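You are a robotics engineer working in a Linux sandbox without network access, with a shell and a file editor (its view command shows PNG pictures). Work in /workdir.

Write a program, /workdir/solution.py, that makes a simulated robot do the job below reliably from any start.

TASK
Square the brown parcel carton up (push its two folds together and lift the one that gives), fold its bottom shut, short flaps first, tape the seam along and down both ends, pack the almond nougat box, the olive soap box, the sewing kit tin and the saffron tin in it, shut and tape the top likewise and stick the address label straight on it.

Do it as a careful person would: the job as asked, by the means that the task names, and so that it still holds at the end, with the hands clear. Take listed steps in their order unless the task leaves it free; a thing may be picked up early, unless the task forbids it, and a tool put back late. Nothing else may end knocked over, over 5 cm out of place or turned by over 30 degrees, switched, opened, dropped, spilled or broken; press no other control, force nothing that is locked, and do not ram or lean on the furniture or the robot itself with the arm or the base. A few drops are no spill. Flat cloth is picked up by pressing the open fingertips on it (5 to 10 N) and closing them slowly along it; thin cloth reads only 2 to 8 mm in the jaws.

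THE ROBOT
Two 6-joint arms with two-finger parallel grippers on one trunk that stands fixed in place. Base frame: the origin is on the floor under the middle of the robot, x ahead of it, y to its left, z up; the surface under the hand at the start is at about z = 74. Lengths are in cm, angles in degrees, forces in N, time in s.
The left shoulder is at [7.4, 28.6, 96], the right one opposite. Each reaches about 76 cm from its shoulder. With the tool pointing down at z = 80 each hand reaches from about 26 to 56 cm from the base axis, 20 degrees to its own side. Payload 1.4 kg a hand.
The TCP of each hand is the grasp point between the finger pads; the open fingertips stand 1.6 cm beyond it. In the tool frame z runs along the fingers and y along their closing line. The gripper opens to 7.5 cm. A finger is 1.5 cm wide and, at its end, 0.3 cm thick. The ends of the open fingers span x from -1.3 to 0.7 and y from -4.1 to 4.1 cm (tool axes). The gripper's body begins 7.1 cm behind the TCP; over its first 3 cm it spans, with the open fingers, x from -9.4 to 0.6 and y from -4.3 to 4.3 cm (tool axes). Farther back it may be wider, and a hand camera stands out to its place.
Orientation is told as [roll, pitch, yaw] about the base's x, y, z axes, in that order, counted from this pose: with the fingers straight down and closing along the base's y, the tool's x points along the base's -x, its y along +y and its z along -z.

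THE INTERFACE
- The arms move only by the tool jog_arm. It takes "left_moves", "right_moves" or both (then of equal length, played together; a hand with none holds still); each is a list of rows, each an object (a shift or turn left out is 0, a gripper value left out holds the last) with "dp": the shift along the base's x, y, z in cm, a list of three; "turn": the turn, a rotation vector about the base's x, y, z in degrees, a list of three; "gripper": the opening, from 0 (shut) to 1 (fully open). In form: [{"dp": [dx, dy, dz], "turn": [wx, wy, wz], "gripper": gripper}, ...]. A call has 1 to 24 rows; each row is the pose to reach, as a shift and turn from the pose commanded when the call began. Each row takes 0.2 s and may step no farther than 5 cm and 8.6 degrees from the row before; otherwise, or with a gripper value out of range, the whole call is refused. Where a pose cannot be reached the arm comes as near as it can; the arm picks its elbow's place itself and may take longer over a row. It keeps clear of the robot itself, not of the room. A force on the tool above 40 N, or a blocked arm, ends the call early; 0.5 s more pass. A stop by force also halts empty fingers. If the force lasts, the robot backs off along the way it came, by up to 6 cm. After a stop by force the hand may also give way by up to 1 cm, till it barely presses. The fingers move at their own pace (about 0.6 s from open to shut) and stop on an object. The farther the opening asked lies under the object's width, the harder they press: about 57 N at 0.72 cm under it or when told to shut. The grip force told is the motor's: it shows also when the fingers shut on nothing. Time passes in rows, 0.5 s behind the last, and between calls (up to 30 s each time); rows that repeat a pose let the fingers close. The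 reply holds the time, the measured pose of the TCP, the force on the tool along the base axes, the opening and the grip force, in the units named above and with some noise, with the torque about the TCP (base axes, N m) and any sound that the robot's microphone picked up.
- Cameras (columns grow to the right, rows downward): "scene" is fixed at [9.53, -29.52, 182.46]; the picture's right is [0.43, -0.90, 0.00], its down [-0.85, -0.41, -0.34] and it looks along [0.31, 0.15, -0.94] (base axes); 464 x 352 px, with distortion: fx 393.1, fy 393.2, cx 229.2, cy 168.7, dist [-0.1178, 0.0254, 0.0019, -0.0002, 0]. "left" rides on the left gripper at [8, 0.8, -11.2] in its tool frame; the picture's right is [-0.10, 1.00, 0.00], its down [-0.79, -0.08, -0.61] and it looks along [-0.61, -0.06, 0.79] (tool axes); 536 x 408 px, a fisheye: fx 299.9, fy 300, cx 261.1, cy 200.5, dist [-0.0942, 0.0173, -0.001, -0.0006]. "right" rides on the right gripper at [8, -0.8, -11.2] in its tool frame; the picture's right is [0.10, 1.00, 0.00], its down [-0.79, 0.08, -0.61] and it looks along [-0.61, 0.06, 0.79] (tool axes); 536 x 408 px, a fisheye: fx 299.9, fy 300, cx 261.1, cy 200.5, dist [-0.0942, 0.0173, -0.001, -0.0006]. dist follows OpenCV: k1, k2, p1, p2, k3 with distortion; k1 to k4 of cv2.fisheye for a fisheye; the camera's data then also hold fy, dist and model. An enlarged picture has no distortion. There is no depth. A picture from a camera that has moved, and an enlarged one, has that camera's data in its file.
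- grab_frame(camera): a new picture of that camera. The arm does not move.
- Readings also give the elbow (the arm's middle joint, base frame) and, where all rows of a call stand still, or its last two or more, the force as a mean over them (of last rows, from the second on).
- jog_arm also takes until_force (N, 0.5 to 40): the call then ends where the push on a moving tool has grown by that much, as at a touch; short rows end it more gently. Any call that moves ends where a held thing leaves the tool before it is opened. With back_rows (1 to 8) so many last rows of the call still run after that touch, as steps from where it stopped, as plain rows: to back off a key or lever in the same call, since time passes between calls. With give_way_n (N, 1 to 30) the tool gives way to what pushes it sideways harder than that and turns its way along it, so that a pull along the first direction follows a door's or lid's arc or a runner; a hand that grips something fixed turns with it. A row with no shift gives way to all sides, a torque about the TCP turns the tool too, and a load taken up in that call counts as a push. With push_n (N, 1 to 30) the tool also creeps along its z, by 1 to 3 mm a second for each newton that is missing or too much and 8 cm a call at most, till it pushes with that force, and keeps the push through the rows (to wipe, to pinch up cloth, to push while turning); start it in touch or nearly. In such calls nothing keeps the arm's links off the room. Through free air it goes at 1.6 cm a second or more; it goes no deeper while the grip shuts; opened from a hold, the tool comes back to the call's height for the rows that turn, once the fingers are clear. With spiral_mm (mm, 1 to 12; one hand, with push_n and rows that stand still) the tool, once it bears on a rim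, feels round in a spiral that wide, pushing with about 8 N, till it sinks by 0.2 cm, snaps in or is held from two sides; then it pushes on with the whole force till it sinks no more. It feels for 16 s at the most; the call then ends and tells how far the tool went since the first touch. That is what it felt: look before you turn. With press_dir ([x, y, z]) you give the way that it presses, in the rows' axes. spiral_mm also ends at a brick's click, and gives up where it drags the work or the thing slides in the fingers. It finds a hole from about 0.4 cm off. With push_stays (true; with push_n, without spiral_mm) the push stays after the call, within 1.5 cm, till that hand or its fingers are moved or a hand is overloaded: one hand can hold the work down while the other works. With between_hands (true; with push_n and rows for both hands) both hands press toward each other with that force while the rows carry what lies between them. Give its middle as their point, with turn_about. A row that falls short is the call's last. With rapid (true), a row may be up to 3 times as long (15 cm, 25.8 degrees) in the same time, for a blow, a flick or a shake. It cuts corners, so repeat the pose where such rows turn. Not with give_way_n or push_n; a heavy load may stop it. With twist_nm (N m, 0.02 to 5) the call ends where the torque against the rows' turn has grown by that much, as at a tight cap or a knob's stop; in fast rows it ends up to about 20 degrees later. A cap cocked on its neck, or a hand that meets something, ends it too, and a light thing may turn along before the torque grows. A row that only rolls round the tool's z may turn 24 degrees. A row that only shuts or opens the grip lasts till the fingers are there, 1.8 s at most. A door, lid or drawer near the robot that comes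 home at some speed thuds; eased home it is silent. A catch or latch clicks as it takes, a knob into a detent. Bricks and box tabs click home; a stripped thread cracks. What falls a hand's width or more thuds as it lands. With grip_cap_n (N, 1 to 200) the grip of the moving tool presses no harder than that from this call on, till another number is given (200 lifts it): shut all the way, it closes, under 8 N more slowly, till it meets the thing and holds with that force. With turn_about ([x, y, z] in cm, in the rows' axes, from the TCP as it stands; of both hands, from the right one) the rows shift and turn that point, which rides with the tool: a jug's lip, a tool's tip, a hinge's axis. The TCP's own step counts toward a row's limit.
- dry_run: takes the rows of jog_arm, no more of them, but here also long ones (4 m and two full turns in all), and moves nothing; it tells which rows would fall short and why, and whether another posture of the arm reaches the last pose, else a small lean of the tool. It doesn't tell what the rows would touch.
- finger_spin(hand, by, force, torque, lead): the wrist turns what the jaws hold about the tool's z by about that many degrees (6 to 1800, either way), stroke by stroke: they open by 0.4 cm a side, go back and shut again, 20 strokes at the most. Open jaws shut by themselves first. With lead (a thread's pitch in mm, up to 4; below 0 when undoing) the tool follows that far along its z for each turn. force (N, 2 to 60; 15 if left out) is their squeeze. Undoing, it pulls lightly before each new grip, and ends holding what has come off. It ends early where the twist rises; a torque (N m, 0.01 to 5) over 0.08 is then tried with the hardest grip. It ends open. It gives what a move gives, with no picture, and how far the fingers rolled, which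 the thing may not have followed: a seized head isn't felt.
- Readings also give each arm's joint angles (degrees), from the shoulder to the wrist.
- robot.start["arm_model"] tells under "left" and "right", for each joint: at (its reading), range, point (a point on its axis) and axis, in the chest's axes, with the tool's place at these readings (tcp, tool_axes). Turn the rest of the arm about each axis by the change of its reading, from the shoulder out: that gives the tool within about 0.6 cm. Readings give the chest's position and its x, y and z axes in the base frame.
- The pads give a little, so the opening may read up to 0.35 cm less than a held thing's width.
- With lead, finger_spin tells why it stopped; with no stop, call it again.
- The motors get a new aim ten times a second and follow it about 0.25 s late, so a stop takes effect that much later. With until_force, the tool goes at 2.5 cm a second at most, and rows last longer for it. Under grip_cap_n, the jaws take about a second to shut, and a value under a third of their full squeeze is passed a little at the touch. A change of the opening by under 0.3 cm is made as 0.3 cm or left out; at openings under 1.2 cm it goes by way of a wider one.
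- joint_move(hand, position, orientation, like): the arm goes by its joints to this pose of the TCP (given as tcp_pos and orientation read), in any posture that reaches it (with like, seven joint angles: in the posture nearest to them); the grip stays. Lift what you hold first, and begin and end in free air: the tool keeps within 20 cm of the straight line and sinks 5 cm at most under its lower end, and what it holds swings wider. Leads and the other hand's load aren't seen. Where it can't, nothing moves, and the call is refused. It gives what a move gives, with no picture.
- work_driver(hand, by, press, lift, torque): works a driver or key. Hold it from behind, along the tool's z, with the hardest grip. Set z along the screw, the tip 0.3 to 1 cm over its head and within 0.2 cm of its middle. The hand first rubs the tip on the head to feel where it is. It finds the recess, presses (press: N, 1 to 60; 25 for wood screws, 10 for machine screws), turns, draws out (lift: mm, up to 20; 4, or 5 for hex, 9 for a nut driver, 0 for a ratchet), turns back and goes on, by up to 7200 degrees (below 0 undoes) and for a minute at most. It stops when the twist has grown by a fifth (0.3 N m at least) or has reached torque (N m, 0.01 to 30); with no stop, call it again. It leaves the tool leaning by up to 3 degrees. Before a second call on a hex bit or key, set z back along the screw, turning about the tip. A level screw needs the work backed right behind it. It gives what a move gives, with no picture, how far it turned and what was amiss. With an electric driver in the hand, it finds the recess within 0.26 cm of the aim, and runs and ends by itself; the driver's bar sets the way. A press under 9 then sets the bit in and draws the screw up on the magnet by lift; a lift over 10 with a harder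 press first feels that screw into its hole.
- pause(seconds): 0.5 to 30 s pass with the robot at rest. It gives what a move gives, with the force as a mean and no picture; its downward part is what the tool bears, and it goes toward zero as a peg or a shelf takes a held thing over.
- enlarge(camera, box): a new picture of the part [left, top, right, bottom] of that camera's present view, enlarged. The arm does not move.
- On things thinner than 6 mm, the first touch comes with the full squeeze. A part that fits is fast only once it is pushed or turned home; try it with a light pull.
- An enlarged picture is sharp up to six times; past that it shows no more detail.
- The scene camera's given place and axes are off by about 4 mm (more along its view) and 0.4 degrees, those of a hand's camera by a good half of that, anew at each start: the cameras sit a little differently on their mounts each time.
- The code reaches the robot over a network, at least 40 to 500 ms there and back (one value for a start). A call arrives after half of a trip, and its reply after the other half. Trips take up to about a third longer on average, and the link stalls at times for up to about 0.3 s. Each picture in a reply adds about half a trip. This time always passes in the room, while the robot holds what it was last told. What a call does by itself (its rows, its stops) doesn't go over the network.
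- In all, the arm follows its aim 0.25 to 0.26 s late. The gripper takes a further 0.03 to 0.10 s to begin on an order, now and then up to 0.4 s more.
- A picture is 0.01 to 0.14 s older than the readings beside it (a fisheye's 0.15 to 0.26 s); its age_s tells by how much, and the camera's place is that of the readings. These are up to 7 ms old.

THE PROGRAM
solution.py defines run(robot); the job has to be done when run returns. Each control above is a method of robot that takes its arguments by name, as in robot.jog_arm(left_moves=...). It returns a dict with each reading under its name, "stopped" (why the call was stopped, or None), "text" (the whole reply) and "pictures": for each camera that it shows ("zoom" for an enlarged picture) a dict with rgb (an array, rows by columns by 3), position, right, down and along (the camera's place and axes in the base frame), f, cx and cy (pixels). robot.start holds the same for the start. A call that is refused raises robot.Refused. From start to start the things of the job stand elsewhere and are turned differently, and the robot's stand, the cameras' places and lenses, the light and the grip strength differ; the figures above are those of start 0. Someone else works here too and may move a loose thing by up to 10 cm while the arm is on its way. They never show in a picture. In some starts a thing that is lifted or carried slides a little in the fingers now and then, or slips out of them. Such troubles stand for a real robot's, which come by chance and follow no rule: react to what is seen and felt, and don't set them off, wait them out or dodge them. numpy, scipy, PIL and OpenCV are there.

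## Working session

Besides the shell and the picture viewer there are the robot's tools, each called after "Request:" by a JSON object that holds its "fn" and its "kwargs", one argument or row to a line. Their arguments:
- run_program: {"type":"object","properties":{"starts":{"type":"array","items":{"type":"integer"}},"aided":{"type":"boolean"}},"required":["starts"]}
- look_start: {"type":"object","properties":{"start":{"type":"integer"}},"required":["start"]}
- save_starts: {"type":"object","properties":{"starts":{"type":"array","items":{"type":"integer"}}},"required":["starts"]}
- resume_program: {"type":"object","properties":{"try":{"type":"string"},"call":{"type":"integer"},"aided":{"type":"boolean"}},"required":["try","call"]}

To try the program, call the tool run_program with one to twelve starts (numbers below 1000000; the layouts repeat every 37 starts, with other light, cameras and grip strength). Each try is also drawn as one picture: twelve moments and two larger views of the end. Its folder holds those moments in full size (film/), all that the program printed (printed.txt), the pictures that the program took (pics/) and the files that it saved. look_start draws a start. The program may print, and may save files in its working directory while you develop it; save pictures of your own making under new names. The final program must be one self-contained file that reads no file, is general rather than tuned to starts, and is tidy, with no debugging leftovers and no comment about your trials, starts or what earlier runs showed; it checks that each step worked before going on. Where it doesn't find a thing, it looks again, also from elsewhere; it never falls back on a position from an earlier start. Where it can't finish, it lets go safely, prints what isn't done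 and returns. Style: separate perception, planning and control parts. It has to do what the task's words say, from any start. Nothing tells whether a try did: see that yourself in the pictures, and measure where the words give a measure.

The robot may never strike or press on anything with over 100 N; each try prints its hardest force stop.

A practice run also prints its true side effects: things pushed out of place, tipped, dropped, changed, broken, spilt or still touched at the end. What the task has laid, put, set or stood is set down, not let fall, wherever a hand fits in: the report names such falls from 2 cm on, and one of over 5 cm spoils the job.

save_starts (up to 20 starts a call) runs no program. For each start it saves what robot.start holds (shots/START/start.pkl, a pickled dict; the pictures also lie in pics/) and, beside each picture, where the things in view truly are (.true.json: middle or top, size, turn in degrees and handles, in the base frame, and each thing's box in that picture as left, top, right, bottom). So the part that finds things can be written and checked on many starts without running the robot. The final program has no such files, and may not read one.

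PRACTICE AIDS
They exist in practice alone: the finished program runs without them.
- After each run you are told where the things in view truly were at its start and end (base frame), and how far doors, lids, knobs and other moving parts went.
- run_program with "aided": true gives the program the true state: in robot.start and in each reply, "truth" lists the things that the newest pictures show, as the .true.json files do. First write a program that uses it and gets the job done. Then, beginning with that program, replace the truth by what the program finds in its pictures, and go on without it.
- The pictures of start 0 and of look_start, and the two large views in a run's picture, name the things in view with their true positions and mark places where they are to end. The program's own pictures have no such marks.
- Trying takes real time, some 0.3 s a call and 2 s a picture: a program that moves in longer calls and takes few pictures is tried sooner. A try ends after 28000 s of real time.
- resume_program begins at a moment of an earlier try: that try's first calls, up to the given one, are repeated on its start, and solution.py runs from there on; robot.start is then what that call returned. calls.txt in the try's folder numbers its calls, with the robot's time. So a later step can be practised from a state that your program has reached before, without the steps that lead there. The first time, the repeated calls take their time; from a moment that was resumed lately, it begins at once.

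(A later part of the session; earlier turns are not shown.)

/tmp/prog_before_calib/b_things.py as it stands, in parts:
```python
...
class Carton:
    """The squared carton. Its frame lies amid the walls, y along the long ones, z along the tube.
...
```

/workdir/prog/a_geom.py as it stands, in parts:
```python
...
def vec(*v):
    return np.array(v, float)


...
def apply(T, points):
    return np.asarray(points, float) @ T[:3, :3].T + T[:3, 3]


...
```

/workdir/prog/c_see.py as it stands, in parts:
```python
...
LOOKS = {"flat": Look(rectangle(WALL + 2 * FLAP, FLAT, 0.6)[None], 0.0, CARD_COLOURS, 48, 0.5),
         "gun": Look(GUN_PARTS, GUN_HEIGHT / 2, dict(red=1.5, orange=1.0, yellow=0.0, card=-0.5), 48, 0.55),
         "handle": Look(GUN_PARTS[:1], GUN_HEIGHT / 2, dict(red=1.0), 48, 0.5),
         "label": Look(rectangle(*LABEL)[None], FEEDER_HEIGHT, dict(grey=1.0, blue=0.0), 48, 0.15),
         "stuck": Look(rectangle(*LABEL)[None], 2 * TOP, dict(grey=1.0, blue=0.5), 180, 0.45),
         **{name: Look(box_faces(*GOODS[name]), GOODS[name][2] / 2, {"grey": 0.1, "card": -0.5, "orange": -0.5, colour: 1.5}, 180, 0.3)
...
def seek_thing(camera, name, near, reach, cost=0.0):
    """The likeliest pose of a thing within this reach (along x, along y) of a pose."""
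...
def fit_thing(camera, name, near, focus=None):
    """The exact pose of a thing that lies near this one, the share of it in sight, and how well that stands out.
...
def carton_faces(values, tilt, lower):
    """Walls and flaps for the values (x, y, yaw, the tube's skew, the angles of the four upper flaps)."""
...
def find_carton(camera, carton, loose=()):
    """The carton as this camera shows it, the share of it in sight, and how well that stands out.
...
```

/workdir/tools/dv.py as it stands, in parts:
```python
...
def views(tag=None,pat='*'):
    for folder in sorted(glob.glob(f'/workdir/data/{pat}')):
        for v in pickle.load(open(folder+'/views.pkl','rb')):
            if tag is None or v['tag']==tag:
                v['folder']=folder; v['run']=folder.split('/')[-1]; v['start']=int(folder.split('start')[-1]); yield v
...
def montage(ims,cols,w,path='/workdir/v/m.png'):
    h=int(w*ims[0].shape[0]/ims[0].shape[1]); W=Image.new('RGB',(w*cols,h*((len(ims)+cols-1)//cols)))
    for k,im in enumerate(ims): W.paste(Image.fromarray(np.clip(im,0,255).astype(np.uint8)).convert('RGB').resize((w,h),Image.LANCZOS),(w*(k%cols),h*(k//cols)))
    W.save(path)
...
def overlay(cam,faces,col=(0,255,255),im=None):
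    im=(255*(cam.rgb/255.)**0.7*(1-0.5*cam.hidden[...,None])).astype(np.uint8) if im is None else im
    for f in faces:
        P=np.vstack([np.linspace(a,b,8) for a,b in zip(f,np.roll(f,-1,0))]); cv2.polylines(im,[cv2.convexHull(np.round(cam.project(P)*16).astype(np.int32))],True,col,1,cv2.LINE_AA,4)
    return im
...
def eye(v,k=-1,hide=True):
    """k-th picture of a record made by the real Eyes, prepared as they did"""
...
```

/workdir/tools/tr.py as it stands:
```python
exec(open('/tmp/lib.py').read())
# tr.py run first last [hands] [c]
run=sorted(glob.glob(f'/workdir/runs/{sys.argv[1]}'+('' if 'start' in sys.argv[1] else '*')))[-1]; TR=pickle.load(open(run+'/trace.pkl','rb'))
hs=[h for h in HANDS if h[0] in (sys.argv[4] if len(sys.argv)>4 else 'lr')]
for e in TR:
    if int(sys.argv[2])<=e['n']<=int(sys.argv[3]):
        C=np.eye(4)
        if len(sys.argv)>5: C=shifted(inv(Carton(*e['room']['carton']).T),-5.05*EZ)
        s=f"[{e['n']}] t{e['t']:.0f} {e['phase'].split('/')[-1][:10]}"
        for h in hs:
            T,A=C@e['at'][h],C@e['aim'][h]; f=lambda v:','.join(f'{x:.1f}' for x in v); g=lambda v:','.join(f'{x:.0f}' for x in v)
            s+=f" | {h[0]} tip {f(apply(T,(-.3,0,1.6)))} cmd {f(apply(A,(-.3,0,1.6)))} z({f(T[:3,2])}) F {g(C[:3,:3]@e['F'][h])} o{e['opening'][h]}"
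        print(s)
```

```bash
cd /workdir; cat prog/c_see.py; cat tools/dv.py tools/lib.py; ls /tmp/lib.py
```

```text
# ======================================================================================
# Perception
# ======================================================================================

class Camera:
    """A picture with its camera model."""

    def __init__(self, data):
        self.rgb = np.asarray(data["rgb"], np.uint8)
        self.T = pose(data["position"], Rotation.from_matrix(
            np.column_stack([data["right"], data["down"], data["along"]])).as_matrix())
        self.f = vec(data["f"], data.get("fy", data["f"]))
        self.c = vec(data["cx"], data["cy"])
        self.dist = np.array(data.get("dist", [0.0] * 5), float)
        self.fisheye = data.get("model") == "fisheye"
        self.hidden, self.grey = np.zeros(self.rgb.shape[:2], np.uint8), np.zeros(2)

    def project(self, points):
        p = apply(inv(self.T), points)
        k = self.dist
        if self.fisheye:
            r = np.maximum(np.hypot(p[..., 0], p[..., 1]), 1e-9)
            t = np.minimum(np.arctan2(r, p[..., 2]), 1.6)
            t2 = t * t
            xy = p[..., :2] * (t * (1 + t2 * (k[0] + t2 * (k[1] + t2 * (k[2] + t2 * k[3])))) / r)[..., None]
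        else:
            z = np.maximum(p[..., 2], 1e-3)
            x, y = p[..., 0] / z, p[..., 1] / z
            r2 = np.minimum(x * x + y * y, 1.5)
            s = 1 + r2 * (k[0] + r2 * (k[1] + r2 * k[4]))
            xy = np.stack([x * s + 2 * k[2] * x * y + k[3] * (r2 + 2 * x * x),
                           y * s + k[2] * (r2 + 2 * y * y) + 2 * k[3] * x * y], -1)
        return xy * self.f + self.c

    def rays(self, pixels):
        pixels = np.asarray(pixels, float)
        xy = (pixels - self.c) / self.f
        k = self.dist
        if self.fisheye:
            r = np.maximum(np.linalg.norm(xy, axis=-1), 1e-9)
            t = r.copy()
            for _ in range(12):
                t2 = t * t
                t = np.minimum(r / (1 + t2 * (k[0] + t2 * (k[1] + t2 * (k[2] + t2 * k[3])))), 1.6)
            d = np.concatenate([xy * (np.sin(t) / r)[..., None], np.cos(t)[..., None]], -1)
        else:
            K = np.eye(3)
            xy = cv2.undistortPoints(xy.reshape(-1, 1, 2), K, k).reshape(xy.shape)
            d = np.concatenate([xy, np.ones_like(xy[..., :1])], -1)
            d /= np.linalg.norm(d, axis=-1, keepdims=True)
        return d @ self.T[:3, :3].T

    def on_plane(self, pixels, z):
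        d = self.rays(pixels)
        return self.T[:3, 3] + d * ((z - self.T[2, 3]) / np.minimum(d[..., 2], -1e-3))[..., None]

    def hide(self, limbs):
        """Mark the part of the picture that these limbs, each a set of balls, cover."""
        for balls in limbs:
            points = (balls[:, None, :3] + (balls[:, 3, None, None] + 0.4) * AROUND).reshape(-1, 3)
            local = apply(inv(self.T), points)
            ahead = points[local[:, 2] > 0.2 * np.linalg.norm(local, axis=1)]
            if len(ahead) > 2:
                cv2.fillConvexPoly(self.hidden, cv2.convexHull(np.round(self.project(ahead)).astype(np.int32)), 1)


AROUND = np.array([unit(way) for way in itertools.product((-1, 0, 1), repeat=3) if any(way)])


def tint(rgb):
    """Log ratios of red and of blue to green: the same in light and shade."""
    logs = np.log(np.asarray(rgb, np.float32) + 4)
    return logs[..., ::2] - logs[..., 1:2]


# Tints, counted from that of grey
PALETTE = dict(table=[(-0.18, -0.10)], grey=[(0, 0)], card=[(0.20, -0.30)], orange=[(0.38, -0.70)],
               red=[(0.72, -0.07), (0.4, 0.0)], yellow=[(0.10, -0.85), (0.02, -0.42)], green=[(-0.44, -0.48)],
               blue=[(-0.42, 0.42), (-0.22, 0.24)])


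def grey_of(camera):
    """The tint that grey has in this camera, from the commonest greenish tint where the table is."""
    height, width = camera.rgb.shape[:2]
    pixels = np.stack(np.meshgrid(np.arange(0, width, 2), np.arange(0, height, 2)), -1)
    x, y, _ = np.moveaxis(camera.on_plane(pixels, TABLE), -1, 0)
    rgb = cv2.blur(camera.rgb, (3, 3))[::2, ::2]
    tints = tint(rgb)[(rgb[..., 1] > 35) & (x > 22) & (x < 70) & (y > -70) & (y < 50)]
    counts, *edges = np.histogram2d(*tints[tints.sum(axis=1) < -0.16].T, bins=60, range=[(-0.9, 0.3), (-0.8, 0.4)])
    peak = np.unravel_index(np.argmax(ndimage.gaussian_filter(counts, 1.5)), counts.shape)
    return vec(edges[0][peak[0]], edges[1][peak[1]]) + 0.01 - PALETTE["table"][0]


class Plan:
    """A picture redrawn as a map of a plane, and read as colours and edges. Hidden parts count for nothing.

    The map reaches so far to each side of the frame's origin; its rows run along x, its columns along y."""

    def __init__(self, camera, frame, half, cell):
        self.into, self.cell, self.low = inv(frame), cell, -np.broadcast_to(half, 2)
        self.eye = camera.T[:3, 3]
        grid = np.meshgrid(*(np.arange(low, -low, cell) for low in self.low), [0], indexing="ij")
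        self.points = apply(frame, np.concatenate(grid, -1))
        uv = camera.project(self.points).astype(np.float32)
        pixels = np.linalg.norm(np.diff(camera.project(apply(frame, cell * np.array([EX, 0 * EX, EY]))), axis=0), axis=1).min()
        source = cv2.GaussianBlur(camera.rgb.astype(np.float32), (0, 0), np.clip(0.4 * pixels, 0.6, 3))
        rgb = cv2.remap(source, uv, None, cv2.INTER_LINEAR, borderMode=cv2.BORDER_REPLICATE)
        self.seen = cv2.remap(1 - camera.hidden, uv, None, cv2.INTER_NEAREST) > 0
        self.light = rgb.mean(axis=-1)
        self.tints = tints = tint(rgb) - camera.grey
        self.sure = (self.seen * np.clip((self.light - 8) / 18, 0, 1)).astype(np.float32)
        nearness = np.float32([-40 * np.min([((tints - shade) ** 2).sum(axis=-1) for shade in shades], axis=0)
                               for shades in PALETTE.values()])
        shares = np.exp(nearness - nearness.max(axis=0))
        self.colours = dict(zip(PALETTE, shares / shares.sum(axis=0)))
        layers = np.dstack([np.log(self.light + 12), tints * self.sure[..., None]])
        self.edges = [((np.tanh(np.linalg.norm(np.diff(layers, axis=axis), axis=-1) / 0.07) - 0.35) * seen).astype(np.float32)
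                      for axis, seen in enumerate((self.seen[1:], self.seen[:, 1:]))]

    def evidence(self, **worth):
        """For each cell, how well it suits a thing to which colours are worth so much; others are worth -1."""
        return self.sure * sum(worth.get(name, -1.0) * share for name, share in self.colours.items())

    def cells(self, points):
        eye = apply(self.into, self.eye)
        rays = apply(self.into, points) - eye
        return (eye[:2] + rays[..., :2] / np.maximum(-rays[..., 2:] / eye[2], 0.05) - self.low) / self.cell

    def draw(self, parts, layers=0):
        """A map of the numbers, from 1 on, of these convex parts. Within a layer, nearer and higher ones lie on top."""
        drawn, middles = np.zeros(self.light.shape, np.uint8), parts.mean(axis=1)
        corners = np.round(16 * self.cells(parts)[..., ::-1]).astype(np.int32)
        for k in np.argsort(100 * layers + (self.into[2, 2] > 0.999) * middles[:, 2] - np.linalg.norm(middles - self.eye, axis=1)):
            cv2.fillConvexPoly(drawn, cv2.convexHull(corners[k]), int(k) + 1, shift=4)
        return drawn

    def score(self, parts, evidence, sharpness, layers=0):
        """The evidence (square cm) that these parts cover, and so much more for each cm of edge that they meet."""
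        drawn = self.draw(parts, layers)
        area = sum(cv2.sumElems(cv2.copyTo(each, (drawn == k + 1 if len(evidence) > 1 else drawn > 0).view(np.uint8)))[0]
                   for k, each in enumerate(evidence)) * self.cell ** 2
        borders = (drawn[1:] != drawn[:-1], drawn[:, 1:] != drawn[:, :-1]) if sharpness else ()
        return area + sharpness * self.cell * sum(float(edges[border].sum()) for edges, border in zip(self.edges, borders))

    def best_shift(self, parts, evidence, cost):
        """The shift of these parts that best sets evidence off from its surroundings, at this cost a cm, and its score."""
        inside, rim = (self.draw(parts) > 0).astype(np.uint8), max(2, round(1.2 / self.cell))
        around = cv2.dilate(inside, np.ones((3, 3)), iterations=rim)
        left, top, width, height = cv2.boundingRect(around)
        if not width:
            return np.zeros(2), -np.inf
        stamp = (1.6 * inside - 0.6 * around)[top:top + height, left:left + width] * self.cell ** 2
        scores = cv2.filter2D(evidence - 0.5 * ~self.seen + 0.5, -1, stamp, anchor=(width // 2, height // 2),
                              borderType=cv2.BORDER_CONSTANT)
        shifts = (self.points - self.points[top + height // 2, left + width // 2])[..., :2]
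        scores = scores - cost * np.linalg.norm(shifts, axis=-1)
        best = np.unravel_index(np.argmax(scores), scores.shape)
        return shifts[best], scores[best]

    def match(self, parts, evidence):
        """How much of these parts is in sight, and how well that much stands out (1: fully)."""
        inside = (self.draw(parts) > 0).astype(np.uint8)
        rim = cv2.dilate(inside, np.ones((3, 3)), iterations=round(1.2 / self.cell)) - inside
        inner, outer = (np.vdot(evidence, mask) / max(np.vdot(self.sure, mask), 1) for mask in (inside, rim))
        return np.vdot(self.sure, inside) / max(inside.sum(), 1), (inner - outer) / 2


def climb(score, values, steps, rounds):
    """The values near these that score best. The steps, tried singly and in pairs, are halved in each round."""
    values, best = vec(*values), score(vec(*values))
    single = [move for move in np.diag(vec(*steps)) if move.any()]
    pairs = [a + sign * b for a, b in itertools.combinations(single[:4], 2) for sign in (1, -1)]
    for scale in 0.5 ** np.arange(rounds):
        for sweep in range(8):
            before = best
            for move, sign in itertools.product(single + pairs, (scale, -scale)):
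                while (trial := score(values + sign * move)) > best:
                    values, best = values + sign * move, trial
            if best == before:
                break
    return values


def home_in(score, spreads, rounds=16, count=90):
    """The values that score best, found by drawing ever closer swarms of them, at first this widely around zero."""
    dice, middle, root = np.random.default_rng(0), np.zeros(len(spreads)), np.diag(spreads)
    for _ in range(rounds):
        swarm = middle + dice.standard_normal((count, len(middle))) @ root.T
        best = swarm[np.argsort([-score(values) for values in swarm])[:count // 6]]
        root = np.linalg.cholesky(0.35 * root @ root.T + 0.65 * (best - middle).T @ (best - middle) / len(best))
        middle = best.mean(axis=0)
    return middle


def locate(plan, shape, values, turns, evidence, cost):
    """The values (x, y, yaw, ...) anywhere on a level map at which a shape stands out best."""
    found = []
    for turn in turns:
        turned = values + np.eye(len(values))[2] * turn
        shift, score = plan.best_shift(shape(turned), evidence, cost)
        turned[:2] += shift
        found.append((score - cost * abs(turn) / 8, turned))
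    return max(found, key=lambda each: each[0])[1]


def plan_around(camera, parts, z, cell, spare=3.0):
    """A level map at height z that just holds these parts."""
    points = camera.T[:3, 3] + (rays := parts.reshape(-1, 3) - camera.T[:3, 3]) * (z - camera.T[2, 3]) / np.minimum(rays[:, 2:], -1)
    low, high = points[:, :2].min(axis=0), points[:, :2].max(axis=0)
    return Plan(camera, pose((*(low + high) / 2, z)), np.minimum((high - low) / 2 + spare, 45), cell)


# --------------------------------------------------------------------------------------
# Things on the table
# --------------------------------------------------------------------------------------

CORNERS = np.array([(-1.0, -1), (-1, 1), (1, 1), (1, -1)])


def rectangle(width, length, z=0.0):
    return np.column_stack([CORNERS * (width / 2, length / 2), np.full(4, z)])


def box_faces(width, length, height):
    top, bottom = rectangle(width, length, height / 2), rectangle(width, length, -height / 2)
    return np.array([top] + [(top[k - 1], top[k], bottom[k], bottom[k - 1]) for k in range(4)])


def prism(outline, low, high):
    return np.resize([(x, y, z) for x, y, *_ in outline for z in (low, high)], (48, 3))


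def disc(middle, radius):
    return [middle + radius * heading(angle) for angle in range(0, 360, 15)]


GUN_PARTS = np.array([prism(HANDLE + rectangle(12.8, HANDLE_WIDTH), -1.5, 1.5), prism(disc(ROLL, 5.4), -2.4, 2.4)])
CARD_COLOURS = dict(card=1.0, orange=0.0, yellow=0.7, grey=-0.6)

# A thing's parts, the height of its middle, what the colours are worth to it, its farthest turn and its least contrast
Look = collections.namedtuple("Look", "parts height colours turn contrast")
LOOKS = {"flat": Look(rectangle(WALL + 2 * FLAP, FLAT, 0.6)[None], 0.0, CARD_COLOURS, 48, 0.5),
         "gun": Look(GUN_PARTS, GUN_HEIGHT / 2, dict(red=1.5, orange=1.0, yellow=0.0, card=-0.5), 48, 0.55),
         "handle": Look(GUN_PARTS[:1], GUN_HEIGHT / 2, dict(red=1.0), 48, 0.5),
         "label": Look(rectangle(*LABEL)[None], FEEDER_HEIGHT, dict(grey=1.0, blue=0.0), 48, 0.15),
         "stuck": Look(rectangle(*LABEL)[None], 2 * TOP, dict(grey=1.0, blue=0.5), 180, 0.45),
         **{name: Look(box_faces(*GOODS[name]), GOODS[name][2] / 2, {"grey": 0.1, "card": -0.5, "orange": -0.5, colour: 1.5}, 180, 0.3)
            for name, colour in ((NOUGAT, "yellow"), (SOAP, "green"), (SEWING, "blue"), (SAFFRON, "red"))}}


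def thing_evidence(plan, name):
    """The label is white on a dark feeder, and the goods are printed in bright colours."""
    evidence = plan.evidence(**LOOKS[name].colours)
    if name not in (*GOODS, "label"):
        return evidence
    bare = plan.seen & (plan.colours["table"] > 0.7)
    bright = np.log((plan.light + 1) / (np.percentile(plan.light[bare], 35) if bare.sum() > 30 else 80))
    if name == "label":
        return plan.seen * np.minimum(evidence + 1 - plan.sure, np.clip(4 * bright, -1, 1)).astype(np.float32)
    return (evidence * np.where(evidence > 0, np.clip(2.5 * bright + 1.6, 0, 1), 1)).astype(np.float32)


def seek_thing(camera, name, near, reach, cost=0.0):
    """The likeliest pose of a thing within this reach (along x, along y) of a pose."""
    parts, height, _, turned, _ = LOOKS[name]
    plan = Plan(camera, pose((*near[:2, 3], TABLE + max(height, 0.6))), vec(*reach) + np.abs(parts).max(), 0.6 if name == "flat" else 0.3)
    yaw = yaw_of(near[:3, 0])
    turns = [turn for turn in range(-90, 91, 6) if abs(wrap(yaw + turn)) <= turned]
    x, y, yaw = locate(plan, lambda v: apply(level(*v[:2], TABLE + height, v[2]), parts), vec(*near[:2, 3], yaw), turns,
                       thing_evidence(plan, name), cost)
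    return level(x, y, TABLE + height, yaw)


def fit_thing(camera, name, near, focus=None):
    """The exact pose of a thing that lies near this one, the share of it in sight, and how well that stands out.

    With a focus, a point of the thing, only the part around that point counts."""
< truncated lines 280-394 >
...w the scene camera is off on its mount, as a motion in the base frame, if the flat carton truly lies here."""
    seen, stated = fit_thing(camera, "flat", seek_thing(camera, "flat", flat, (4, 4), 0.5))[0], camera.T
    marks = outline_marks(camera, seen, 1.6)
    if len(marks) < 50:
        return pose((flat - seen)[:3, 3])
    values = best_fit(lambda values: misses(marks, inv(flat) @ stated @ nudge(values)), vec(0.4, 0.4, 0.6, 0.4, 0.4, 0.4), np.zeros(6))
    return stated @ nudge(values) @ inv(stated)


def anchored(hand, values):
    """The bias of an arm with these joint offsets whose TCP, straight ahead and pointing down, is off by this much."""
    q = joints_for(hand, pose(ARM_FOOT[hand] + (40, 0, -12), TOOL_DOWN), UNBIASED)[0]
    return np.r_[values[:6], values[6:] + (arm_frames(hand, q, UNBIASED)[-1] - arm_frames(hand, q + values[:6], UNBIASED)[-1])[:3, 3]]


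def calibrate_arms(views, flat):
    """Each arm's bias, how its camera is off on its mount, where the flat carton lies, and by how much marks are still missed.

    Each view holds a hand, the reading of its tool and its picture of the flat carton."""
    stated = [(hand, joints_for(hand, reading, UNBIASED)[0], inv(reading) @ camera.T) for hand, reading, camera in views]
    values, spreads = np.zeros(33), np.r_[1.2, 1.2, 1, np.tile(vec(0.7, 0.7, 0.7, 3, 2, 3, *[0.2] * 9), 2)]

    def meaning(values):
        arms = dict(zip(HANDS, values[3:].reshape(2, 15)))
        return ({hand: anchored(hand, arms[hand][:9]) for hand in HANDS}, {hand: nudge(arms[hand][9:]) for hand in HANDS},
                flat @ level(*values[:2], 0, values[2]))

    def places(biases, mounts, lying):
        return [inv(lying) @ arm_frames(hand, q, biases[hand])[-1] @ T @ mounts[hand] for hand, q, T in stated]

    def errors(values):
        return np.concatenate([misses(each, T) for each, T in zip(marks, places(*meaning(values)))])

    for reach in (3.5, 2.5, 1.7):
        marks = []
        for (_, _, camera), T in zip(views, places(*meaning(values))):
            camera.T = flat @ T
            marks.append(outline_marks(camera, seek_thing(camera, "flat", flat, (9, 9), 0.5) if reach > 3 else flat, reach))
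        values = best_fit(errors, spreads, values)
    return *meaning(values), np.abs(errors(values))


# --------------------------------------------------------------------------------------
# The carton
# --------------------------------------------------------------------------------------

def carton_faces(values, tilt, lower):
    """Walls and flaps for the values (x, y, yaw, the tube's skew, the angles of the four upper flaps)."""
    faces = []
    for (out, across), angle in zip(SIDES.values(), values[4:]):
        crease = out * across / 2 + np.outer((-1, 1), (-out[1], out[0], 0)) * (LONG + SHORT - across) / 2
        top, bottom = (crease + end * (WALL / 2 + CARD * abs(out[0])) * EZ for end in (1, -1))
        tip, foot = top + FLAP * (EZ * cosd(angle) - out * sind(angle)), bottom - FLAP * (EZ * cosd(lower) + out * sind(lower))
        faces += [(*top, *tip), (*top, *bottom), (*bottom, *foot)] if lower else [(*top, *tip), (*top, *foot)]
    shear = np.array([(cosd(values[3]), -sind(values[3]), 0), (0, 1, 0), (0, 0, 1)])
    return apply(Carton((*values[:3], tilt), 0, lower).T, np.array(faces) @ shear)


def find_carton(camera, carton, loose=()):
    """The carton as this camera shows it, the share of it in sight, and how well that stands out.

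    The loose flaps may stand at any angle, the others near the angles that they are thought to have."""
    tilt, z = carton.place[3], carton.T[2, 3]
    expected = vec(*carton.place[:3], 0, *carton.upper.values())
    costs = vec(0, 0, 0, 0.4, *(0.02 if side in loose else 0.3 for side in SIDES))

    def shape(values):
        return carton_faces(values, tilt, carton.lower)

    def scoring(plan, sharpness):
        evidence = [plan.evidence(**CARD_COLOURS)]
        return lambda values: plan.score(shape(values), evidence, sharpness) - costs @ np.abs(values - expected)

    plan = Plan(camera, pose(carton.T[:3, 3]), 45, 0.8)
    values = locate(plan, shape, expected, range(-84, 85, 7), plan.evidence(**CARD_COLOURS), 3.0)
    skewing = 0.0 if carton.lower else 2.0
    values = climb(scoring(plan, 0), values, (1, 1, 3, 2 * skewing, 0, 0, 0, 0), 2)
    plan = plan_around(camera, shape(values), z, 0.2, 5)
    score = scoring(plan, 0.7)
    values = climb(score, values, (0.5, 0.5, 1.5, skewing, 6, 6, 6, 6), 2)
    for k in (4 + list(SIDES).index(side) for side in loose):
        values = max((np.r_[values[:k], angle, values[k + 1:]] for angle in (values[k], *range(-8, 111, 4))), key=score)
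    values = climb(score, values, (0.4, 0.4, 1.2, skewing, 4, 4, 4, 4), 3)
    found = Carton((*values[:3], tilt), dict(zip(SIDES, np.round(values[4:]).astype(int))), carton.lower, values[3])
    return found, *plan.match(shape(values), plan.evidence(**CARD_COLOURS))


def tape_on(camera, frame, length, pieces):
    """For each piece in sight along a frame's x axis, by how much a band as wide as tape is more orange than both its flanks."""
    plan, found = Plan(camera, frame, (length / 2, 7), 0.2), []
    orange = plan.tints @ unit(np.subtract(*PALETTE["orange"], *PALETTE["card"]))
    for rows, seen in zip(np.array_split(orange, pieces), np.array_split(plan.seen, pieces)):
        across = rows.mean(axis=0)
        if seen[:, 12:-12].all():
            found.append(max(across[k + 9:k + 29].mean() - max(across[k:k + 5].mean(), across[k + 33:k + 38].mean())
                             for k in range(len(across) - 37)))
    return vec(*found)


# --------------------------------------------------------------------------------------
# Things in the hand
# --------------------------------------------------------------------------------------

RED_PART, TAPE_PART = dict(red=1.5, orange=-0.5), dict(orange=1.5, yellow=0.5, card=-0.4, red=-0.5)
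STEEL_PART = dict(table=0.0, grey=0.0, card=0.0, blue=0.0, green=0.0, orange=-0.5)
HELD_GUN = np.array([*GUN_PARTS, prism([(8.5, 3.3), (13.0, -5.7)], -2.4, 2.4), prism(disc(ROLLER, ROLLER_RADIUS), -2.4, 2.4),
                     prism(disc(ROLL, 3.7), 2.4, 2.5), prism(disc(ROLL, 3.7), -2.5, -2.4),
                     prism([(-3.7, -3.2), (-3.7, 2.2), (6.3, 2.2), (14.8, -4.4), (13.8, -5.6)], -2.9, -2.6)])
HELD_COLOURS = (RED_PART, TAPE_PART, TAPE_PART, dict(TAPE_PART, grey=-0.3), RED_PART, RED_PART, STEEL_PART)


def find_gun(camera, tool, grip, spreads, height=None):
    """How the gun lies in the tool, the share of it in sight, and how well that stands out.

    The grip may be off by these spreads (shifts and turns in the tool's axes); the roller's height may be known."""
    gun = tool @ inv(grip)
    middle, half, cell = (tool[:3, 3], (12, 5), 0.08) if camera.fisheye else (gun[:3, 3], (22, 16), 0.18)
    toward = camera.T[:3, 3] - middle
    plan = Plan(camera, pose(middle, tool_axes(toward, np.cross(toward, gun[:3, 0]))), half, cell)
    evidence = [plan.evidence(**colours) for colours in HELD_COLOURS]
    side = apply(inv(gun), camera.T[:3, 3])[2]
    layers = vec(0, 0, 0, 0, *np.where((side > 2.5, side < -2.5, side < -2.9), (1, 1, 2), -1))

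    def moved(values):
        return tool @ pose(values[:3], from_rotvec(values[3:])) @ inv(grip)

    def score(values):
        off = 0.0 if height is None else (apply(moved(values), ROLLER)[2] - height) / 0.3
        return plan.score(apply(moved(values), HELD_GUN), evidence, 0.3, layers) - 2.8 * cell * (np.sum((values / spreads) ** 2) + off ** 2)

    gun = moved(home_in(score, 1.5 * spreads))
    return inv(gun) @ tool, *plan.match(apply(gun, GUN_PARTS), plan.evidence(red=1.0, orange=1.0, card=-0.5))


def find_held_label(camera, near):
    """The shift and turn of a drooping label from the level pose that its pinched end was thought to have.

    Also the share of it in sight, and how well that stands out."""
    plan = Plan(camera, pose(near[:3, 3] - 2 * EZ), 14, 0.12)
    evidence, pinch = plan.evidence(grey=1.0, blue=0.5), apply(near, (1.5 - LABEL[0] / 2, 0, 0))

    def shape(values):
        droop = turn_about(pinch, near[:3, 1], 32 + values[3])
        return apply(shifted(turn_about(pinch, EZ, values[2]), (*values[:2], 0)) @ droop @ near, LOOKS["label"].parts)

    spreads = vec(1.5, 1.5, 6, 12)
    values = home_in(lambda values: plan.score(shape(values), [evidence], 0.3) - 0.5 * np.sum((values / spreads) ** 2), spreads, 12)
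    return shifted(turn_about(pinch, EZ, values[2]), (*values[:2], 0)), *plan.match(shape(values), evidence)
# recorded views
exec(open('/workdir/tools/lib.py').read())
from PIL import Image
_FILES={}
def cam_of(folder,n,name):
    if folder not in _FILES:
        N=[int(l.split()[0]) for l in open(folder+'/calls.txt') if l.split()[3] in ('grab_frame','enlarge')]
        F=sorted((f[:-4] for f in glob.glob(folder+'/pics/*.png') if '/000_' not in f),key=lambda f:int(f.split('/')[-1].split('_')[0]))
        assert len(N)==len(F),(folder,len(N),len(F)); _FILES[folder]=dict(zip(N,F))
    f=_FILES[folder][n]; assert f.endswith(name)
    d=json.load(open(f+'.json')); d['rgb']=np.array(Image.open(f+'.png').convert('RGB')); return Camera(d)
def views(tag=None,pat='*'):
    for folder in sorted(glob.glob(f'/workdir/data/{pat}')):
        for v in pickle.load(open(folder+'/views.pkl','rb')):
            if tag is None or v['tag']==tag:
                v['folder']=folder; v['run']=folder.split('/')[-1]; v['start']=int(folder.split('start')[-1]); yield v
def cams(v): return {name:cam_of(v['folder'],n,name) for n,name in v['pics']}
def montage(ims,cols,w,path='/workdir/v/m.png'):
    h=int(w*ims[0].shape[0]/ims[0].shape[1]); W=Image.new('RGB',(w*cols,h*((len(ims)+cols-1)//cols)))
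    for k,im in enumerate(ims): W.paste(Image.fromarray(np.clip(im,0,255).astype(np.uint8)).convert('RGB').resize((w,h),Image.LANCZOS),(w*(k%cols),h*(k//cols)))
    W.save(path)
def room_of(s):
    r=Room(); r.things,r.poses,r.near_edge=dict(s['things']),dict(s['poses']),s['near_edge']
    r.carton=None if s['carton'] is None else Carton(*s['carton']); return r
src=open('/workdir/dev/log.py').read()
exec(src[src.index('def true_carton'):src.index('def rollrep')])
def scatter(d,title,xr=(-1.2,2),yr=(-1.6,1.2),S=360):
    im=np.full((S,S,3),255,np.uint8); px=lambda x,y:(int((x-xr[0])/(xr[1]-xr[0])*S),int(S-(y-yr[0])/(yr[1]-yr[0])*S))
    for g in np.arange(-3,3,0.5):
        c=(0,0,0) if g==0 else (210,210,210); cv2.line(im,px(g,-9),px(g,9),c); cv2.line(im,px(-9,g),px(9,g),c)
    col=cv2.applyColorMap((np.clip((d[:,2]+2)/3,0,1)*255).astype(np.uint8)[None],cv2.COLORMAP_JET)[0][:,::-1]
    for p,c in zip(d,col): cv2.circle(im,px(p[0],p[1]),1,c.tolist(),-1)
    cv2.putText(im,title,(5,18),0,0.6,(0,0,0),1); cv2.rectangle(im,(0,0),(S-1,S-1),(0,0,0)); return im
_G={}
def prep(v,name,hide=True):
    C=cams(v); cam=C[name]; key=(v['run'],'scene' if name=='zoom' else name)
    if key not in _G:
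        first=next(w for w in views(None,v['run']) if any(n==key[1] for _,n in w['pics'])); _G[key]=grey_of(cams(first)[key[1]])
    cam.grey=_G[key]
    if hide:
        for h in HANDS: cam.hide(limbs(h,v['at'][h],v['opening'][h])[:3 if h==name else 9])
        cam.hide(TRUNK)
    return cam
def overlay(cam,faces,col=(0,255,255),im=None):
    im=(255*(cam.rgb/255.)**0.7*(1-0.5*cam.hidden[...,None])).astype(np.uint8) if im is None else im
    for f in faces:
        P=np.vstack([np.linspace(a,b,8) for a,b in zip(f,np.roll(f,-1,0))]); cv2.polylines(im,[cv2.convexHull(np.round(cam.project(P)*16).astype(np.int32))],True,col,1,cv2.LINE_AA,4)
    return im
def label(im,s): cv2.putText(im,s,(4,22),0,0.7,(255,255,0),2); return im
def rect(T,sx,sy,z=0): return apply(T,np.c_[CORNERS*(sx/2,sy/2),np.full(4,z)])
def eye(v,k=-1,hide=True):
    """k-th picture of a record made by the real Eyes, prepared as they did"""
    n,name=v['pics'][k]; cam=cam_of(v['folder'],n,name); key='scene' if name=='zoom' else name
    b=v['before']; G=b['greys']; cam.grey=G[key] if key in G else grey_of(cam)
    BIAS.update(b.get('bias',dict.fromkeys(HANDS,UNBIASED)))
    if 'mounts' in b: cam.T=b['mounts'][key]@cam.T if key=='scene' else v['at'][key]@inv(as_read(key,v['at'][key]))@cam.T@b['mounts'][key]
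    elif key=='scene': cam.T[:3,3]+=b['offset']
    if hide:
        cam.hide(TRUNK)
        for h in HANDS: cam.hide(limbs(h,v['at'][h],v['opening'][h])[:3 if h==name else None])
    return cam
import pickle,json,glob,sys,os
for f in ('a_geom','b_things','c_see','d_plan','d_strokes','e_control','f_eyes','g_job'):
    if os.path.exists(f'/workdir/prog/{f}.py'): exec(compile(open(f'/workdir/prog/{f}.py').read(),f'/workdir/prog/{f}.py','exec'))
np.set_printoptions(suppress=True, linewidth=200, precision=2)
def truth1(s,pat='*'):
    T={}
    for f in sorted(glob.glob(f'/workdir/shots/{s}/pics/{pat}.true.json')):
        d=json.load(open(f)); d=d if isinstance(d,list) else d.get('things',d)
        T.update({t['name'].replace('brown parcel carton ',''):t for t in d})
    return T
def truth(s):
    T={}
    if s%37==3: T['red tape gun']=dict(centre=[55.,32.5,76.9],yaw=0.)
    for k in range(s%37,200,37): T.update(truth1(k))
    T.update(truth1(s))
    return T
def start_of(s): return pickle.load(open(f'/workdir/shots/{s}/start.pkl','rb'))
def scene_of(s): return Camera(start_of(s)['pictures']['scene'])
BOUNDS={22:(17,47,57,14),10:(21,58,64.7,17),15:(19,48,60,14),35:(30,63,75,27)}
def bounds(s): return BOUNDS.get(s%37) or pickle.load(open(f'/workdir/prog/bounds/b{s%37}.pkl','rb'))
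def layout(s,room=None):
    T=truth(s); room=room or Room(); room.near_edge,left,foot,end=bounds(s)
    g=T['red tape gun']; l=T['address label']; c=T['inside']; yaw=c['yaw']+90
    room.put('flat',level(*(np.r_[c['top'][:2],74]+4.5*heading(yaw)-8.5*heading(yaw+90)),yaw))
    room.put('gun',level(*g['centre'],g['yaw'])); room.put('label',level(*l['centre'],l['yaw']+90))
    room.things.update(wall=[span((-40,left+.5,60),(120,90,170))],leaflet=leaflet_blocks(foot,end))
    room.things['rest']=[block(level(*t['centre'],t['yaw']),t['size']) for k,t in T.items() if 'size' in t and 'centre' in t and t['centre'][1]<-20 and k not in GOODS and 'leaflet' not in k and t['centre'][2]<85]
    for k in GOODS: room.put(k,level(*T[k]['centre'],T[k]['yaw']))
    return room
def why(body,q,room,without=(),balls=None):
    lim=np.minimum(q-JOINT_LOW,JOINT_HIGH-q); B=body.at_joints(q); T=arm_frames(body.hand,q)[-1]; out=[]
    items=[(k,b) for k,bs in room.things.items() if k not in without for b in bs]+([(f'c{i}',b) for i,b in enumerate(room.carton.blocks(without))] if room.carton is not None and 'carton' not in without else [])
    g,k,b=min(((Obstacles([b]).gap(B),k,b) for k,b in items),key=lambda e:e[0]); o=Obstacles([b]); i=np.argmin([o.gap(B[i:i+1]) for i in range(len(B))])
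    return f'{g:.1f} {k}{np.round(apply(inv(T),B[i,:3])).astype(int).tolist()}'.replace(', ',',')
/tmp/lib.py
```

```bash
cd /workdir; cat runs/136_start52/log.txt | cut -c1-250; echo; cat runs/136_start41/log.txt | cut -c1-250; python3 tools/tr.py 136_start52 1 200 r | tail -8;  python3 tools/tr.py 136_start41 1 200 r | tail -12
```

```text
== 0 look the table over [1] t0
  [1] bounds edge 20.2 leaflet [74.7, -54.0]
  [3] find flat [40.0, -6.8] 24 err [-0.3, 0.3, 0.0] 1
  [4] flat flat [40.1, -6.8] 23 err [-0.2, 0.3, 0.0] 0
  SHORT 42 calibrate/travel right row 12 (row 12: the arm would meet the robot's body; short by 0.2 cm and 6.0 degrees)
  SHORT 43 calibrate/travel right row 1 (row 1: the arm would meet the robot's body; short by 0.4 cm and 5.0 degrees)
  SHORT 44 calibrate/travel right row 1 (row 1: the arm would meet the robot's body; short by 0.4 cm and 5.0 degrees)
  [44] calibrate RAISED
FAILED 44 Failure('an arm cannot get to where it is needed') travel:1712 < calibrate:1857 < outer:2718 < survey:1834 < <lambda>:2569 < run:2759

== 0 look the table over [1] t0
  [1] bounds edge 16.0 leaflet [65.1, -34.1]
  [3] find flat [32.1, -16.6] -16 err [0.0, -1.5, 0.0] 0
  [4] flat flat [32.1, -16.6] -16 err [0.0, -1.5, 0.0] 0
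  [55] flat flat [32.1, -16.6] -16 err [0.0, -1.5, 0.0] 0
  [56] calibrate [[0.9, 0.1, -0.2, 3.8, 1.9, -1.5], [0.3, 0.4, 0.0, -1.9, -0.9, -0.7]] flat err [-0.3, -0.2, 0.0] -0 scene [-0.6, 0.5, 0.9] [(1259, 0.1)] cpu 10
  [58] find gun [40.3, 14.6] -2 err [0.3, -0.3, 0.0] -0
  [58] bounds edge 16.0 leaflet [70.2, -30.1]
  [59] find label [50.5, 31.4] 20 err [0.1, -0.3, 0.0] -0
  [60] find nougat [46.3, -53.2] -69 err [-0.4, -0.4, 0.0] -1
  [60] find soap [34.5, -49.2] 1 err [-0.5, -0.4, 0.0] 0
  [60] find kit [24.6, -43.0] -17 err [-0.3, -0.3, 0.0] -1
  [60] find tin [53.3, -36.3] -27 err [-0.4, -0.5, 0.0] -2
  [60] goods clutter 2
== 1 square the carton up [60] t112
  [64] find flat [31.9, -15.3] -16 err [-0.1, -0.2, 0.0] 0
  [64] flat flat [31.9, -15.3] -16 err [-0.1, -0.2, 0.0] 0
  SHORT 65 square_up/pop right row 2 (row 2: the arm would meet the robot's body; short by 1.2 cm and 3.0 degrees)
  SHORT 66 square_up/pop right row 1 (row 1: the arm would meet the robot's body; short by 1.0 cm and 3.0 degrees)
  [68] flat flat [32.0, -15.2] -15 err [-0.1, -0.1, 0.0] 1
  [72] find flat [31.9, -15.2] -16 err [-0.1, -0.1, 0.0] 0
  [72] flat flat [31.9, -15.2] -16 err [-0.1, -0.1, 0.0] 0
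  SHORT 73 square_up/pop right row 1 (row 1: the arm would meet the robot's body; short by 0.5 cm and 1.0 degrees)
  SHORT 74 square_up/pop right row 1 (row 1: the arm would meet the robot's body; short by 1.1 cm and 3.0 degrees)
  [76] flat flat [32.0, -15.2] -15 err [-0.1, -0.1, 0.0] 1
  [80] find flat [31.9, -15.3] -16 err [-0.1, -0.2, 0.0] 0
  [80] flat flat [31.9, -15.3] -16 err [-0.1, -0.2, 0.0] 0
  SHORT 81 square_up/pop right row 1 (row 1: the arm would meet the robot's body; short by 0.8 cm and 2.0 degrees)
  SHORT 82 square_up/pop right row 1 (row 1: the arm would meet the robot's body; short by 1.1 cm and 3.0 degrees)
  [84] flat flat [31.9, -15.3] -16 err [-0.1, -0.2, 0.0] 0
  [88] find flat [31.9, -15.3] -16 err [-0.1, -0.2, 0.0] 0
  [88] flat flat [31.9, -15.3] -16 err [-0.1, -0.2, 0.0] 0
  SHORT 89 square_up/pop right row 1 (row 1: the arm would meet the robot's body; short by 0.4 cm and 1.0 degrees)
  SHORT 90 square_up/pop right row 1 (row 1: the arm would meet the robot's body; short by 1.0 cm and 3.0 degrees)
  [92] flat flat [31.9, -15.3] -16 err [-0.1, -0.2, 0.0] 0
FAILED 92 Failure('the flat carton does not give') square_up:2026 < run:2759
[28] t57 travel | r tip 18.5,-50.8,104.8 cmd 18.6,-50.9,104.8 z(0.3,-0.4,-0.9) F 1,0,1 o7.51
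[29] t62 travel | r tip 28.1,-26.1,91.5 cmd 28.1,-25.9,91.4 z(0.3,0.8,-0.5) F -2,1,1 o0.0
[32] t67 travel | r tip 41.2,-22.0,86.6 cmd 41.1,-22.0,86.4 z(-0.1,0.8,-0.6) F -3,1,0 o0.0
[36] t76 travel | r tip 38.2,-8.9,86.5 cmd 38.1,-8.9,86.6 z(0.1,0.2,-1.0) F -0,-1,-1 o0.0
[39] t82 travel | r tip 23.8,-19.9,93.7 cmd 23.7,-19.8,93.4 z(0.7,0.3,-0.7) F -0,2,2 o0.0
[42] t86 travel | r tip 21.7,-21.2,91.5 cmd 21.7,-21.2,91.5 z(0.6,0.3,-0.8) F 0,-0,-1 o0.0
[43] t87 travel | r tip 21.7,-21.2,91.5 cmd 21.7,-21.2,91.5 z(0.6,0.3,-0.8) F 1,1,-1 o0.0
[44] t88 travel | r tip 21.7,-21.2,91.5 cmd 21.7,-21.2,91.5 z(0.6,0.3,-0.8) F 0,1,-0 o0.0
[74] t146 pop | r tip 7.2,-49.0,96.3 cmd 7.2,-49.0,96.3 z(0.0,-0.5,-0.9) F -1,-1,2 o0.0
[75] t147 square_up | r tip 7.3,-48.8,101.0 cmd 7.2,-49.0,101.3 z(0.0,-0.5,-0.9) F -2,0,-4 o0.0
[77] t152 travel | r tip 29.0,-37.3,81.0 cmd 29.0,-37.5,81.0 z(0.1,-0.0,-1.0) F -3,1,-0 o0.0
[79] t156 travel | r tip 6.8,-48.9,96.6 cmd 6.7,-49.0,96.8 z(0.0,-0.5,-0.9) F 1,-1,1 o0.0
[81] t157 pop | r tip 6.9,-48.8,96.5 cmd 6.9,-48.8,96.5 z(0.0,-0.5,-0.9) F -1,-0,1 o0.0
[82] t158 pop | r tip 6.8,-48.8,96.5 cmd 6.8,-48.8,96.5 z(0.0,-0.5,-0.9) F -0,-0,0 o0.0
[83] t159 square_up | r tip 6.8,-48.8,101.1 cmd 6.8,-48.8,101.5 z(0.0,-0.5,-0.9) F 0,0,-2 o0.0
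[85] t164 travel | r tip 28.6,-37.8,81.0 cmd 28.8,-37.6,81.0 z(0.1,-0.0,-1.0) F 0,-0,0 o0.0
[87] t168 travel | r tip 6.8,-49.2,96.6 cmd 6.7,-49.0,96.8 z(0.0,-0.5,-0.9) F 0,0,0 o0.0
[89] t170 pop | r tip 7.2,-48.9,96.2 cmd 7.2,-48.9,96.2 z(0.0,-0.5,-0.9) F -1,0,1 o0.0
[90] t170 pop | r tip 7.2,-48.9,96.2 cmd 7.2,-48.9,96.2 z(0.0,-0.5,-0.9) F -1,-1,1 o0.0
[91] t172 square_up | r tip 7.1,-48.8,100.8 cmd 7.2,-48.9,101.2 z(0.0,-0.5,-0.9) F -0,1,-1 o0.0
```

```bash
cd /workdir; sed -n 274,396p prog/c_see.py
```

```text
def fit_thing(camera, name, near, focus=None):
    """The exact pose of a thing that lies near this one, the share of it in sight, and how well that stands out.

    With a focus, a point of the thing, only the part around that point counts."""
    parts, pivot = apply(near, LOOKS[name].parts), near[:3, 3] if focus is None else apply(near, focus)
    top, cell = parts[..., 2].max(), 0.16 if name in ("flat", "gun") else 0.08
    plan = plan_around(camera, parts, top, cell) if focus is None else Plan(camera, pose((*pivot[:2], top)), 6, 0.08)
    evidence = thing_evidence(plan, name)

    def motion(values):
        return shifted(turn_about(pivot, EZ, values[2]), (*values[:2], 0))

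    moved = motion(climb(lambda values: plan.score(apply(motion(values), parts), [evidence], 0.25), (0, 0, 0), (0.6, 0.6, 3), 4))
    return moved @ near, *plan.match(apply(moved, parts), evidence)


def lightness(camera, name, T):
    """How light a good's top is against the table around it."""
    width, length, height = GOODS[name]
    plan = Plan(camera, T @ pose((0, 0, height / 2)), (width / 2 + 3, length / 2 + 3), 0.2)
    top = plan.seen & (plan.draw(apply(T, [rectangle(width - 1, length - 1, height / 2)])) > 0)
    bare = plan.seen & (plan.colours["table"] > 0.7)
    return np.median(plan.light[top]) / (np.median(plan.light[bare]) + 1) if top.any() and bare.any() else 1.0


def spot_thing(camera, name, near, reach, cost=0.0):
    """The pose of a thing, if the camera shows it well within this reach of a pose. It is turned no farther than need be."""
    T, share, contrast = fit_thing(camera, name, seek_thing(camera, name, near, reach, cost))
    if share < 0.45 or contrast < LOOKS[name].contrast or (name == SEWING and lightness(camera, name, T) < 0.72):
        return None
    return T @ level(0, 0, 0, 180 * (name in GOODS and T[:3, 0] @ near[:3, 0] < 0))


def find_clutter(camera, known):
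    """Blocks for the small things that stand among the goods, other than these known parts."""
    plans = [Plan(camera, pose((46, -48, TABLE + z)), (28, 22), 0.3) for z in (0.3, 3.4)]
    taken = np.all([plan.seen & (plan.colours["table"] < 0.4) & ~ndimage.binary_dilation(plan.draw(known) > 0, iterations=2)
                    for plan in plans], axis=0)
    numbers, count = ndimage.label(ndimage.binary_opening(taken, np.ones((3, 3))))
    outlines = [cv2.minAreaRect(plans[0].points[numbers == k + 1][:, :2].astype(np.float32)) for k in range(count)]
    return [block(level(*middle, TABLE + 2.8, yaw), (*size, 5.6)) for middle, size, yaw in outlines if 4 < np.prod(size) < 90]


def steepest(plan, axis, width):
    """The point along an axis of a map beyond which it is most greener than before, over this width."""
    greenness = np.clip(plan.tints @ unit(PALETTE["table"][0]), 0, 0.2)
    counts = plan.sure * (plan.colours["table"] + plan.colours["grey"])
    window = np.ones(round(width / plan.cell))
    means = (np.convolve((greenness * counts).sum(axis=1 - axis), window, "valid") + 0.1 * len(window)) \
        / (np.convolve(counts.sum(axis=1 - axis), window, "valid") + len(window))
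    return np.moveaxis(plan.points, axis, 0)[np.argmax(means[len(window):] - means[:-len(window)]) + len(window), 0]


def find_bounds(camera, beside):
    """The table's near edge (x), and the foot (x) and left end (y) of the leaflet that stands right of this y."""
    plan = Plan(camera, pose((29, -30, TABLE)), (13, 60), 0.3)
    bare = plan.evidence(table=1.0, card=0.0, red=0.0, orange=0.0).sum(axis=1) + 2
    near = plan.points[np.argmin(np.cumsum(bare)), 0, 0]
    foot = steepest(Plan(camera, level(near + 43, beside - 26, TABLE, 180), (14, 10), 0.3), 0, 3)[0]
    board = pose((foot, beside - 7, TABLE), rot(EY, LEAFLET_LEAN - 90)) @ pose((3.5, 0, 0))
    return near, foot, steepest(Plan(camera, board, (2.5, 24), 0.3), 1, 5)[1]


# --------------------------------------------------------------------------------------
# Calibration. The flat carton's outline, seen from many sides, tells how the arms and cameras are off
# --------------------------------------------------------------------------------------

FLAT_PANELS = np.array([[(x, y, z + d) for x in (-half, half) for y, z in ends for d in (-CARD / 2, CARD / 2)] for half, *ends in (
    (13.65, (-3.5, 0.18), (20.5, 0.18)), (13.25, (3.5, 1.18), (20.5, 0.58)),
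    (13.65, (-20.5, 1.18), (3.5, 1.18)), (13.25, (-20.5, 0.78), (-3.5, 0.18)))])


def outline_marks(camera, flat, reach):
    """Marks on the flat carton's outline, sought within this reach of where it should lie.

    Each has a ray in the camera's axes, and a point of the outline and its normal in the flat's frame."""
    plan = Plan(camera, flat @ pose(0.7 * EZ), (15 + reach, 22 + reach), 0.1)
    inside = (plan.draw(apply(flat, FLAT_PANELS)) > 0).astype(np.uint8)
    rim = max(cv2.findContours(inside, cv2.RETR_EXTERNAL, cv2.CHAIN_APPROX_NONE)[0], key=len)[::8, 0, ::-1]
    normals = (np.roll(rim, -1, axis=0) - np.roll(rim, 1, axis=0))[:, ::-1] * (1, -1)
    normals = normals / np.linalg.norm(normals, axis=1, keepdims=True)
    steps = np.arange(-round(reach / plan.cell), round(reach / plan.cell) + 1)
    lines = np.moveaxis(rim[:, None] + steps[:, None] * normals[:, None], -1, 0)
    layers = (plan.seen, plan.colours["table"], plan.colours["card"], np.log(plan.light + 12) / 2,
              plan.tints @ unit(np.subtract(*PALETTE["table"], *PALETTE["card"])))
    marks = []
    for cell, normal, seen, table, card, *shades in zip(rim, normals, *(
            ndimage.map_coordinates(layer.astype(np.float32), lines, order=1) for layer in layers)):
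        k = np.argmax(np.convolve(table, np.repeat((1, -1), 5), "same")[9:-9]) + 9
        if seen[k - 9:k + 9].min() > 0.99 and table[k + 3:k + 7].mean() > 0.7 and card[k - 9:k - 2].max() > 0.7:
            beyond = np.average(steps[k - 3:k + 4], weights=(np.gradient(shades, axis=1) ** 2).sum(axis=0)[k - 3:k + 4] ** 2)
            point, outward = vec(*plan.low + plan.cell * cell, 0.7), vec(*normal, 0)
            marks.append((unit(apply(inv(camera.T) @ flat, point + beyond * plan.cell * outward)), point, outward))
    return np.reshape(marks, (-1, 3, 3))


def misses(marks, camera):
    """How far (cm) the rays of a camera at this pose in the flat's frame pass outside their marks."""
    rays, points, normals = marks[:, 0] @ camera[:3, :3].T, marks[:, 1], marks[:, 2]
    hits = camera[:3, 3] + rays * (points[:, 2:] - camera[2, 3]) / np.minimum(rays[:, 2:], -0.05)
    return ((hits - points) * normals).sum(axis=1)


def best_fit(errors, spreads, values):
    """The values near these that make most of the errors (cm) vanish. They are expected within these spreads of zero."""
    for tolerance in (2.0, 1.0, 0.6, 0.4, 0.25, 0.15, 0.15, 0.15):
        left = errors(values)
        slopes = np.array([(errors(values + 1e-3 * step) - left) / 1e-3 for step in np.eye(len(values))])
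        weighted = 0.1 * slopes / (tolerance ** 2 + left ** 2)
        values = values - np.linalg.solve(weighted @ slopes.T + np.diag(spreads ** -2.0), weighted @ left + values / spreads ** 2)
    return values


def nudge(values):
    return pose(values[:3], from_rotvec(values[3:]))


def calibrate_scene(camera, flat):
    """How the scene camera is off on its mount, as a motion in the base frame, if the flat carton truly lies here."""
    seen, stated = fit_thing(camera, "flat", seek_thing(camera, "flat", flat, (4, 4), 0.5))[0], camera.T
    marks = outline_marks(camera, seen, 1.6)
```

```bash
cd /workdir; export OMP_NUM_THREADS=1 OPENBLAS_NUM_THREADS=1; cat > /tmp/a.py <<'E'
exec(open('/workdir/tools/dv.py').read())
ims=[]
v=[v for v in views('flat','136_start41') if v['n']==64][0]
cam=eye(v,0); near=v['before']['room']['poses']['flat']
T=seek_thing(cam,'flat',near,(14,14),0.5); r=fit_thing(cam,'flat',T); print(r[0][:3,3],r[1:])
ims.append(overlay(cam,apply(r[0],LOOKS['flat'].parts)))
v=[v for v in views('carton','136_start59')][-1]; print(v['n'],v['pics'])
old=Carton(*v['before']['room']['carton'])
for k in range(len(v['pics'])):
    cam=eye(v,k); f,s,c=find_carton(cam,old); print(f.place,f.skew,f.upper,s,c)
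    ims.append(overlay(cam,carton_faces(vec(*f.place[:3],f.skew,*f.upper.values()),f.place[3],f.lower)))
montage(ims,3,500)
E
python3 /tmp/a.py
```

```text
Traceback (most recent call last):
  File "/tmp/a.py", line 4, in <module>
    cam=eye(v,0); near=v['before']['room']['poses']['flat']
  File "<string>", line 53, in eye
IndexError: list index out of range
```

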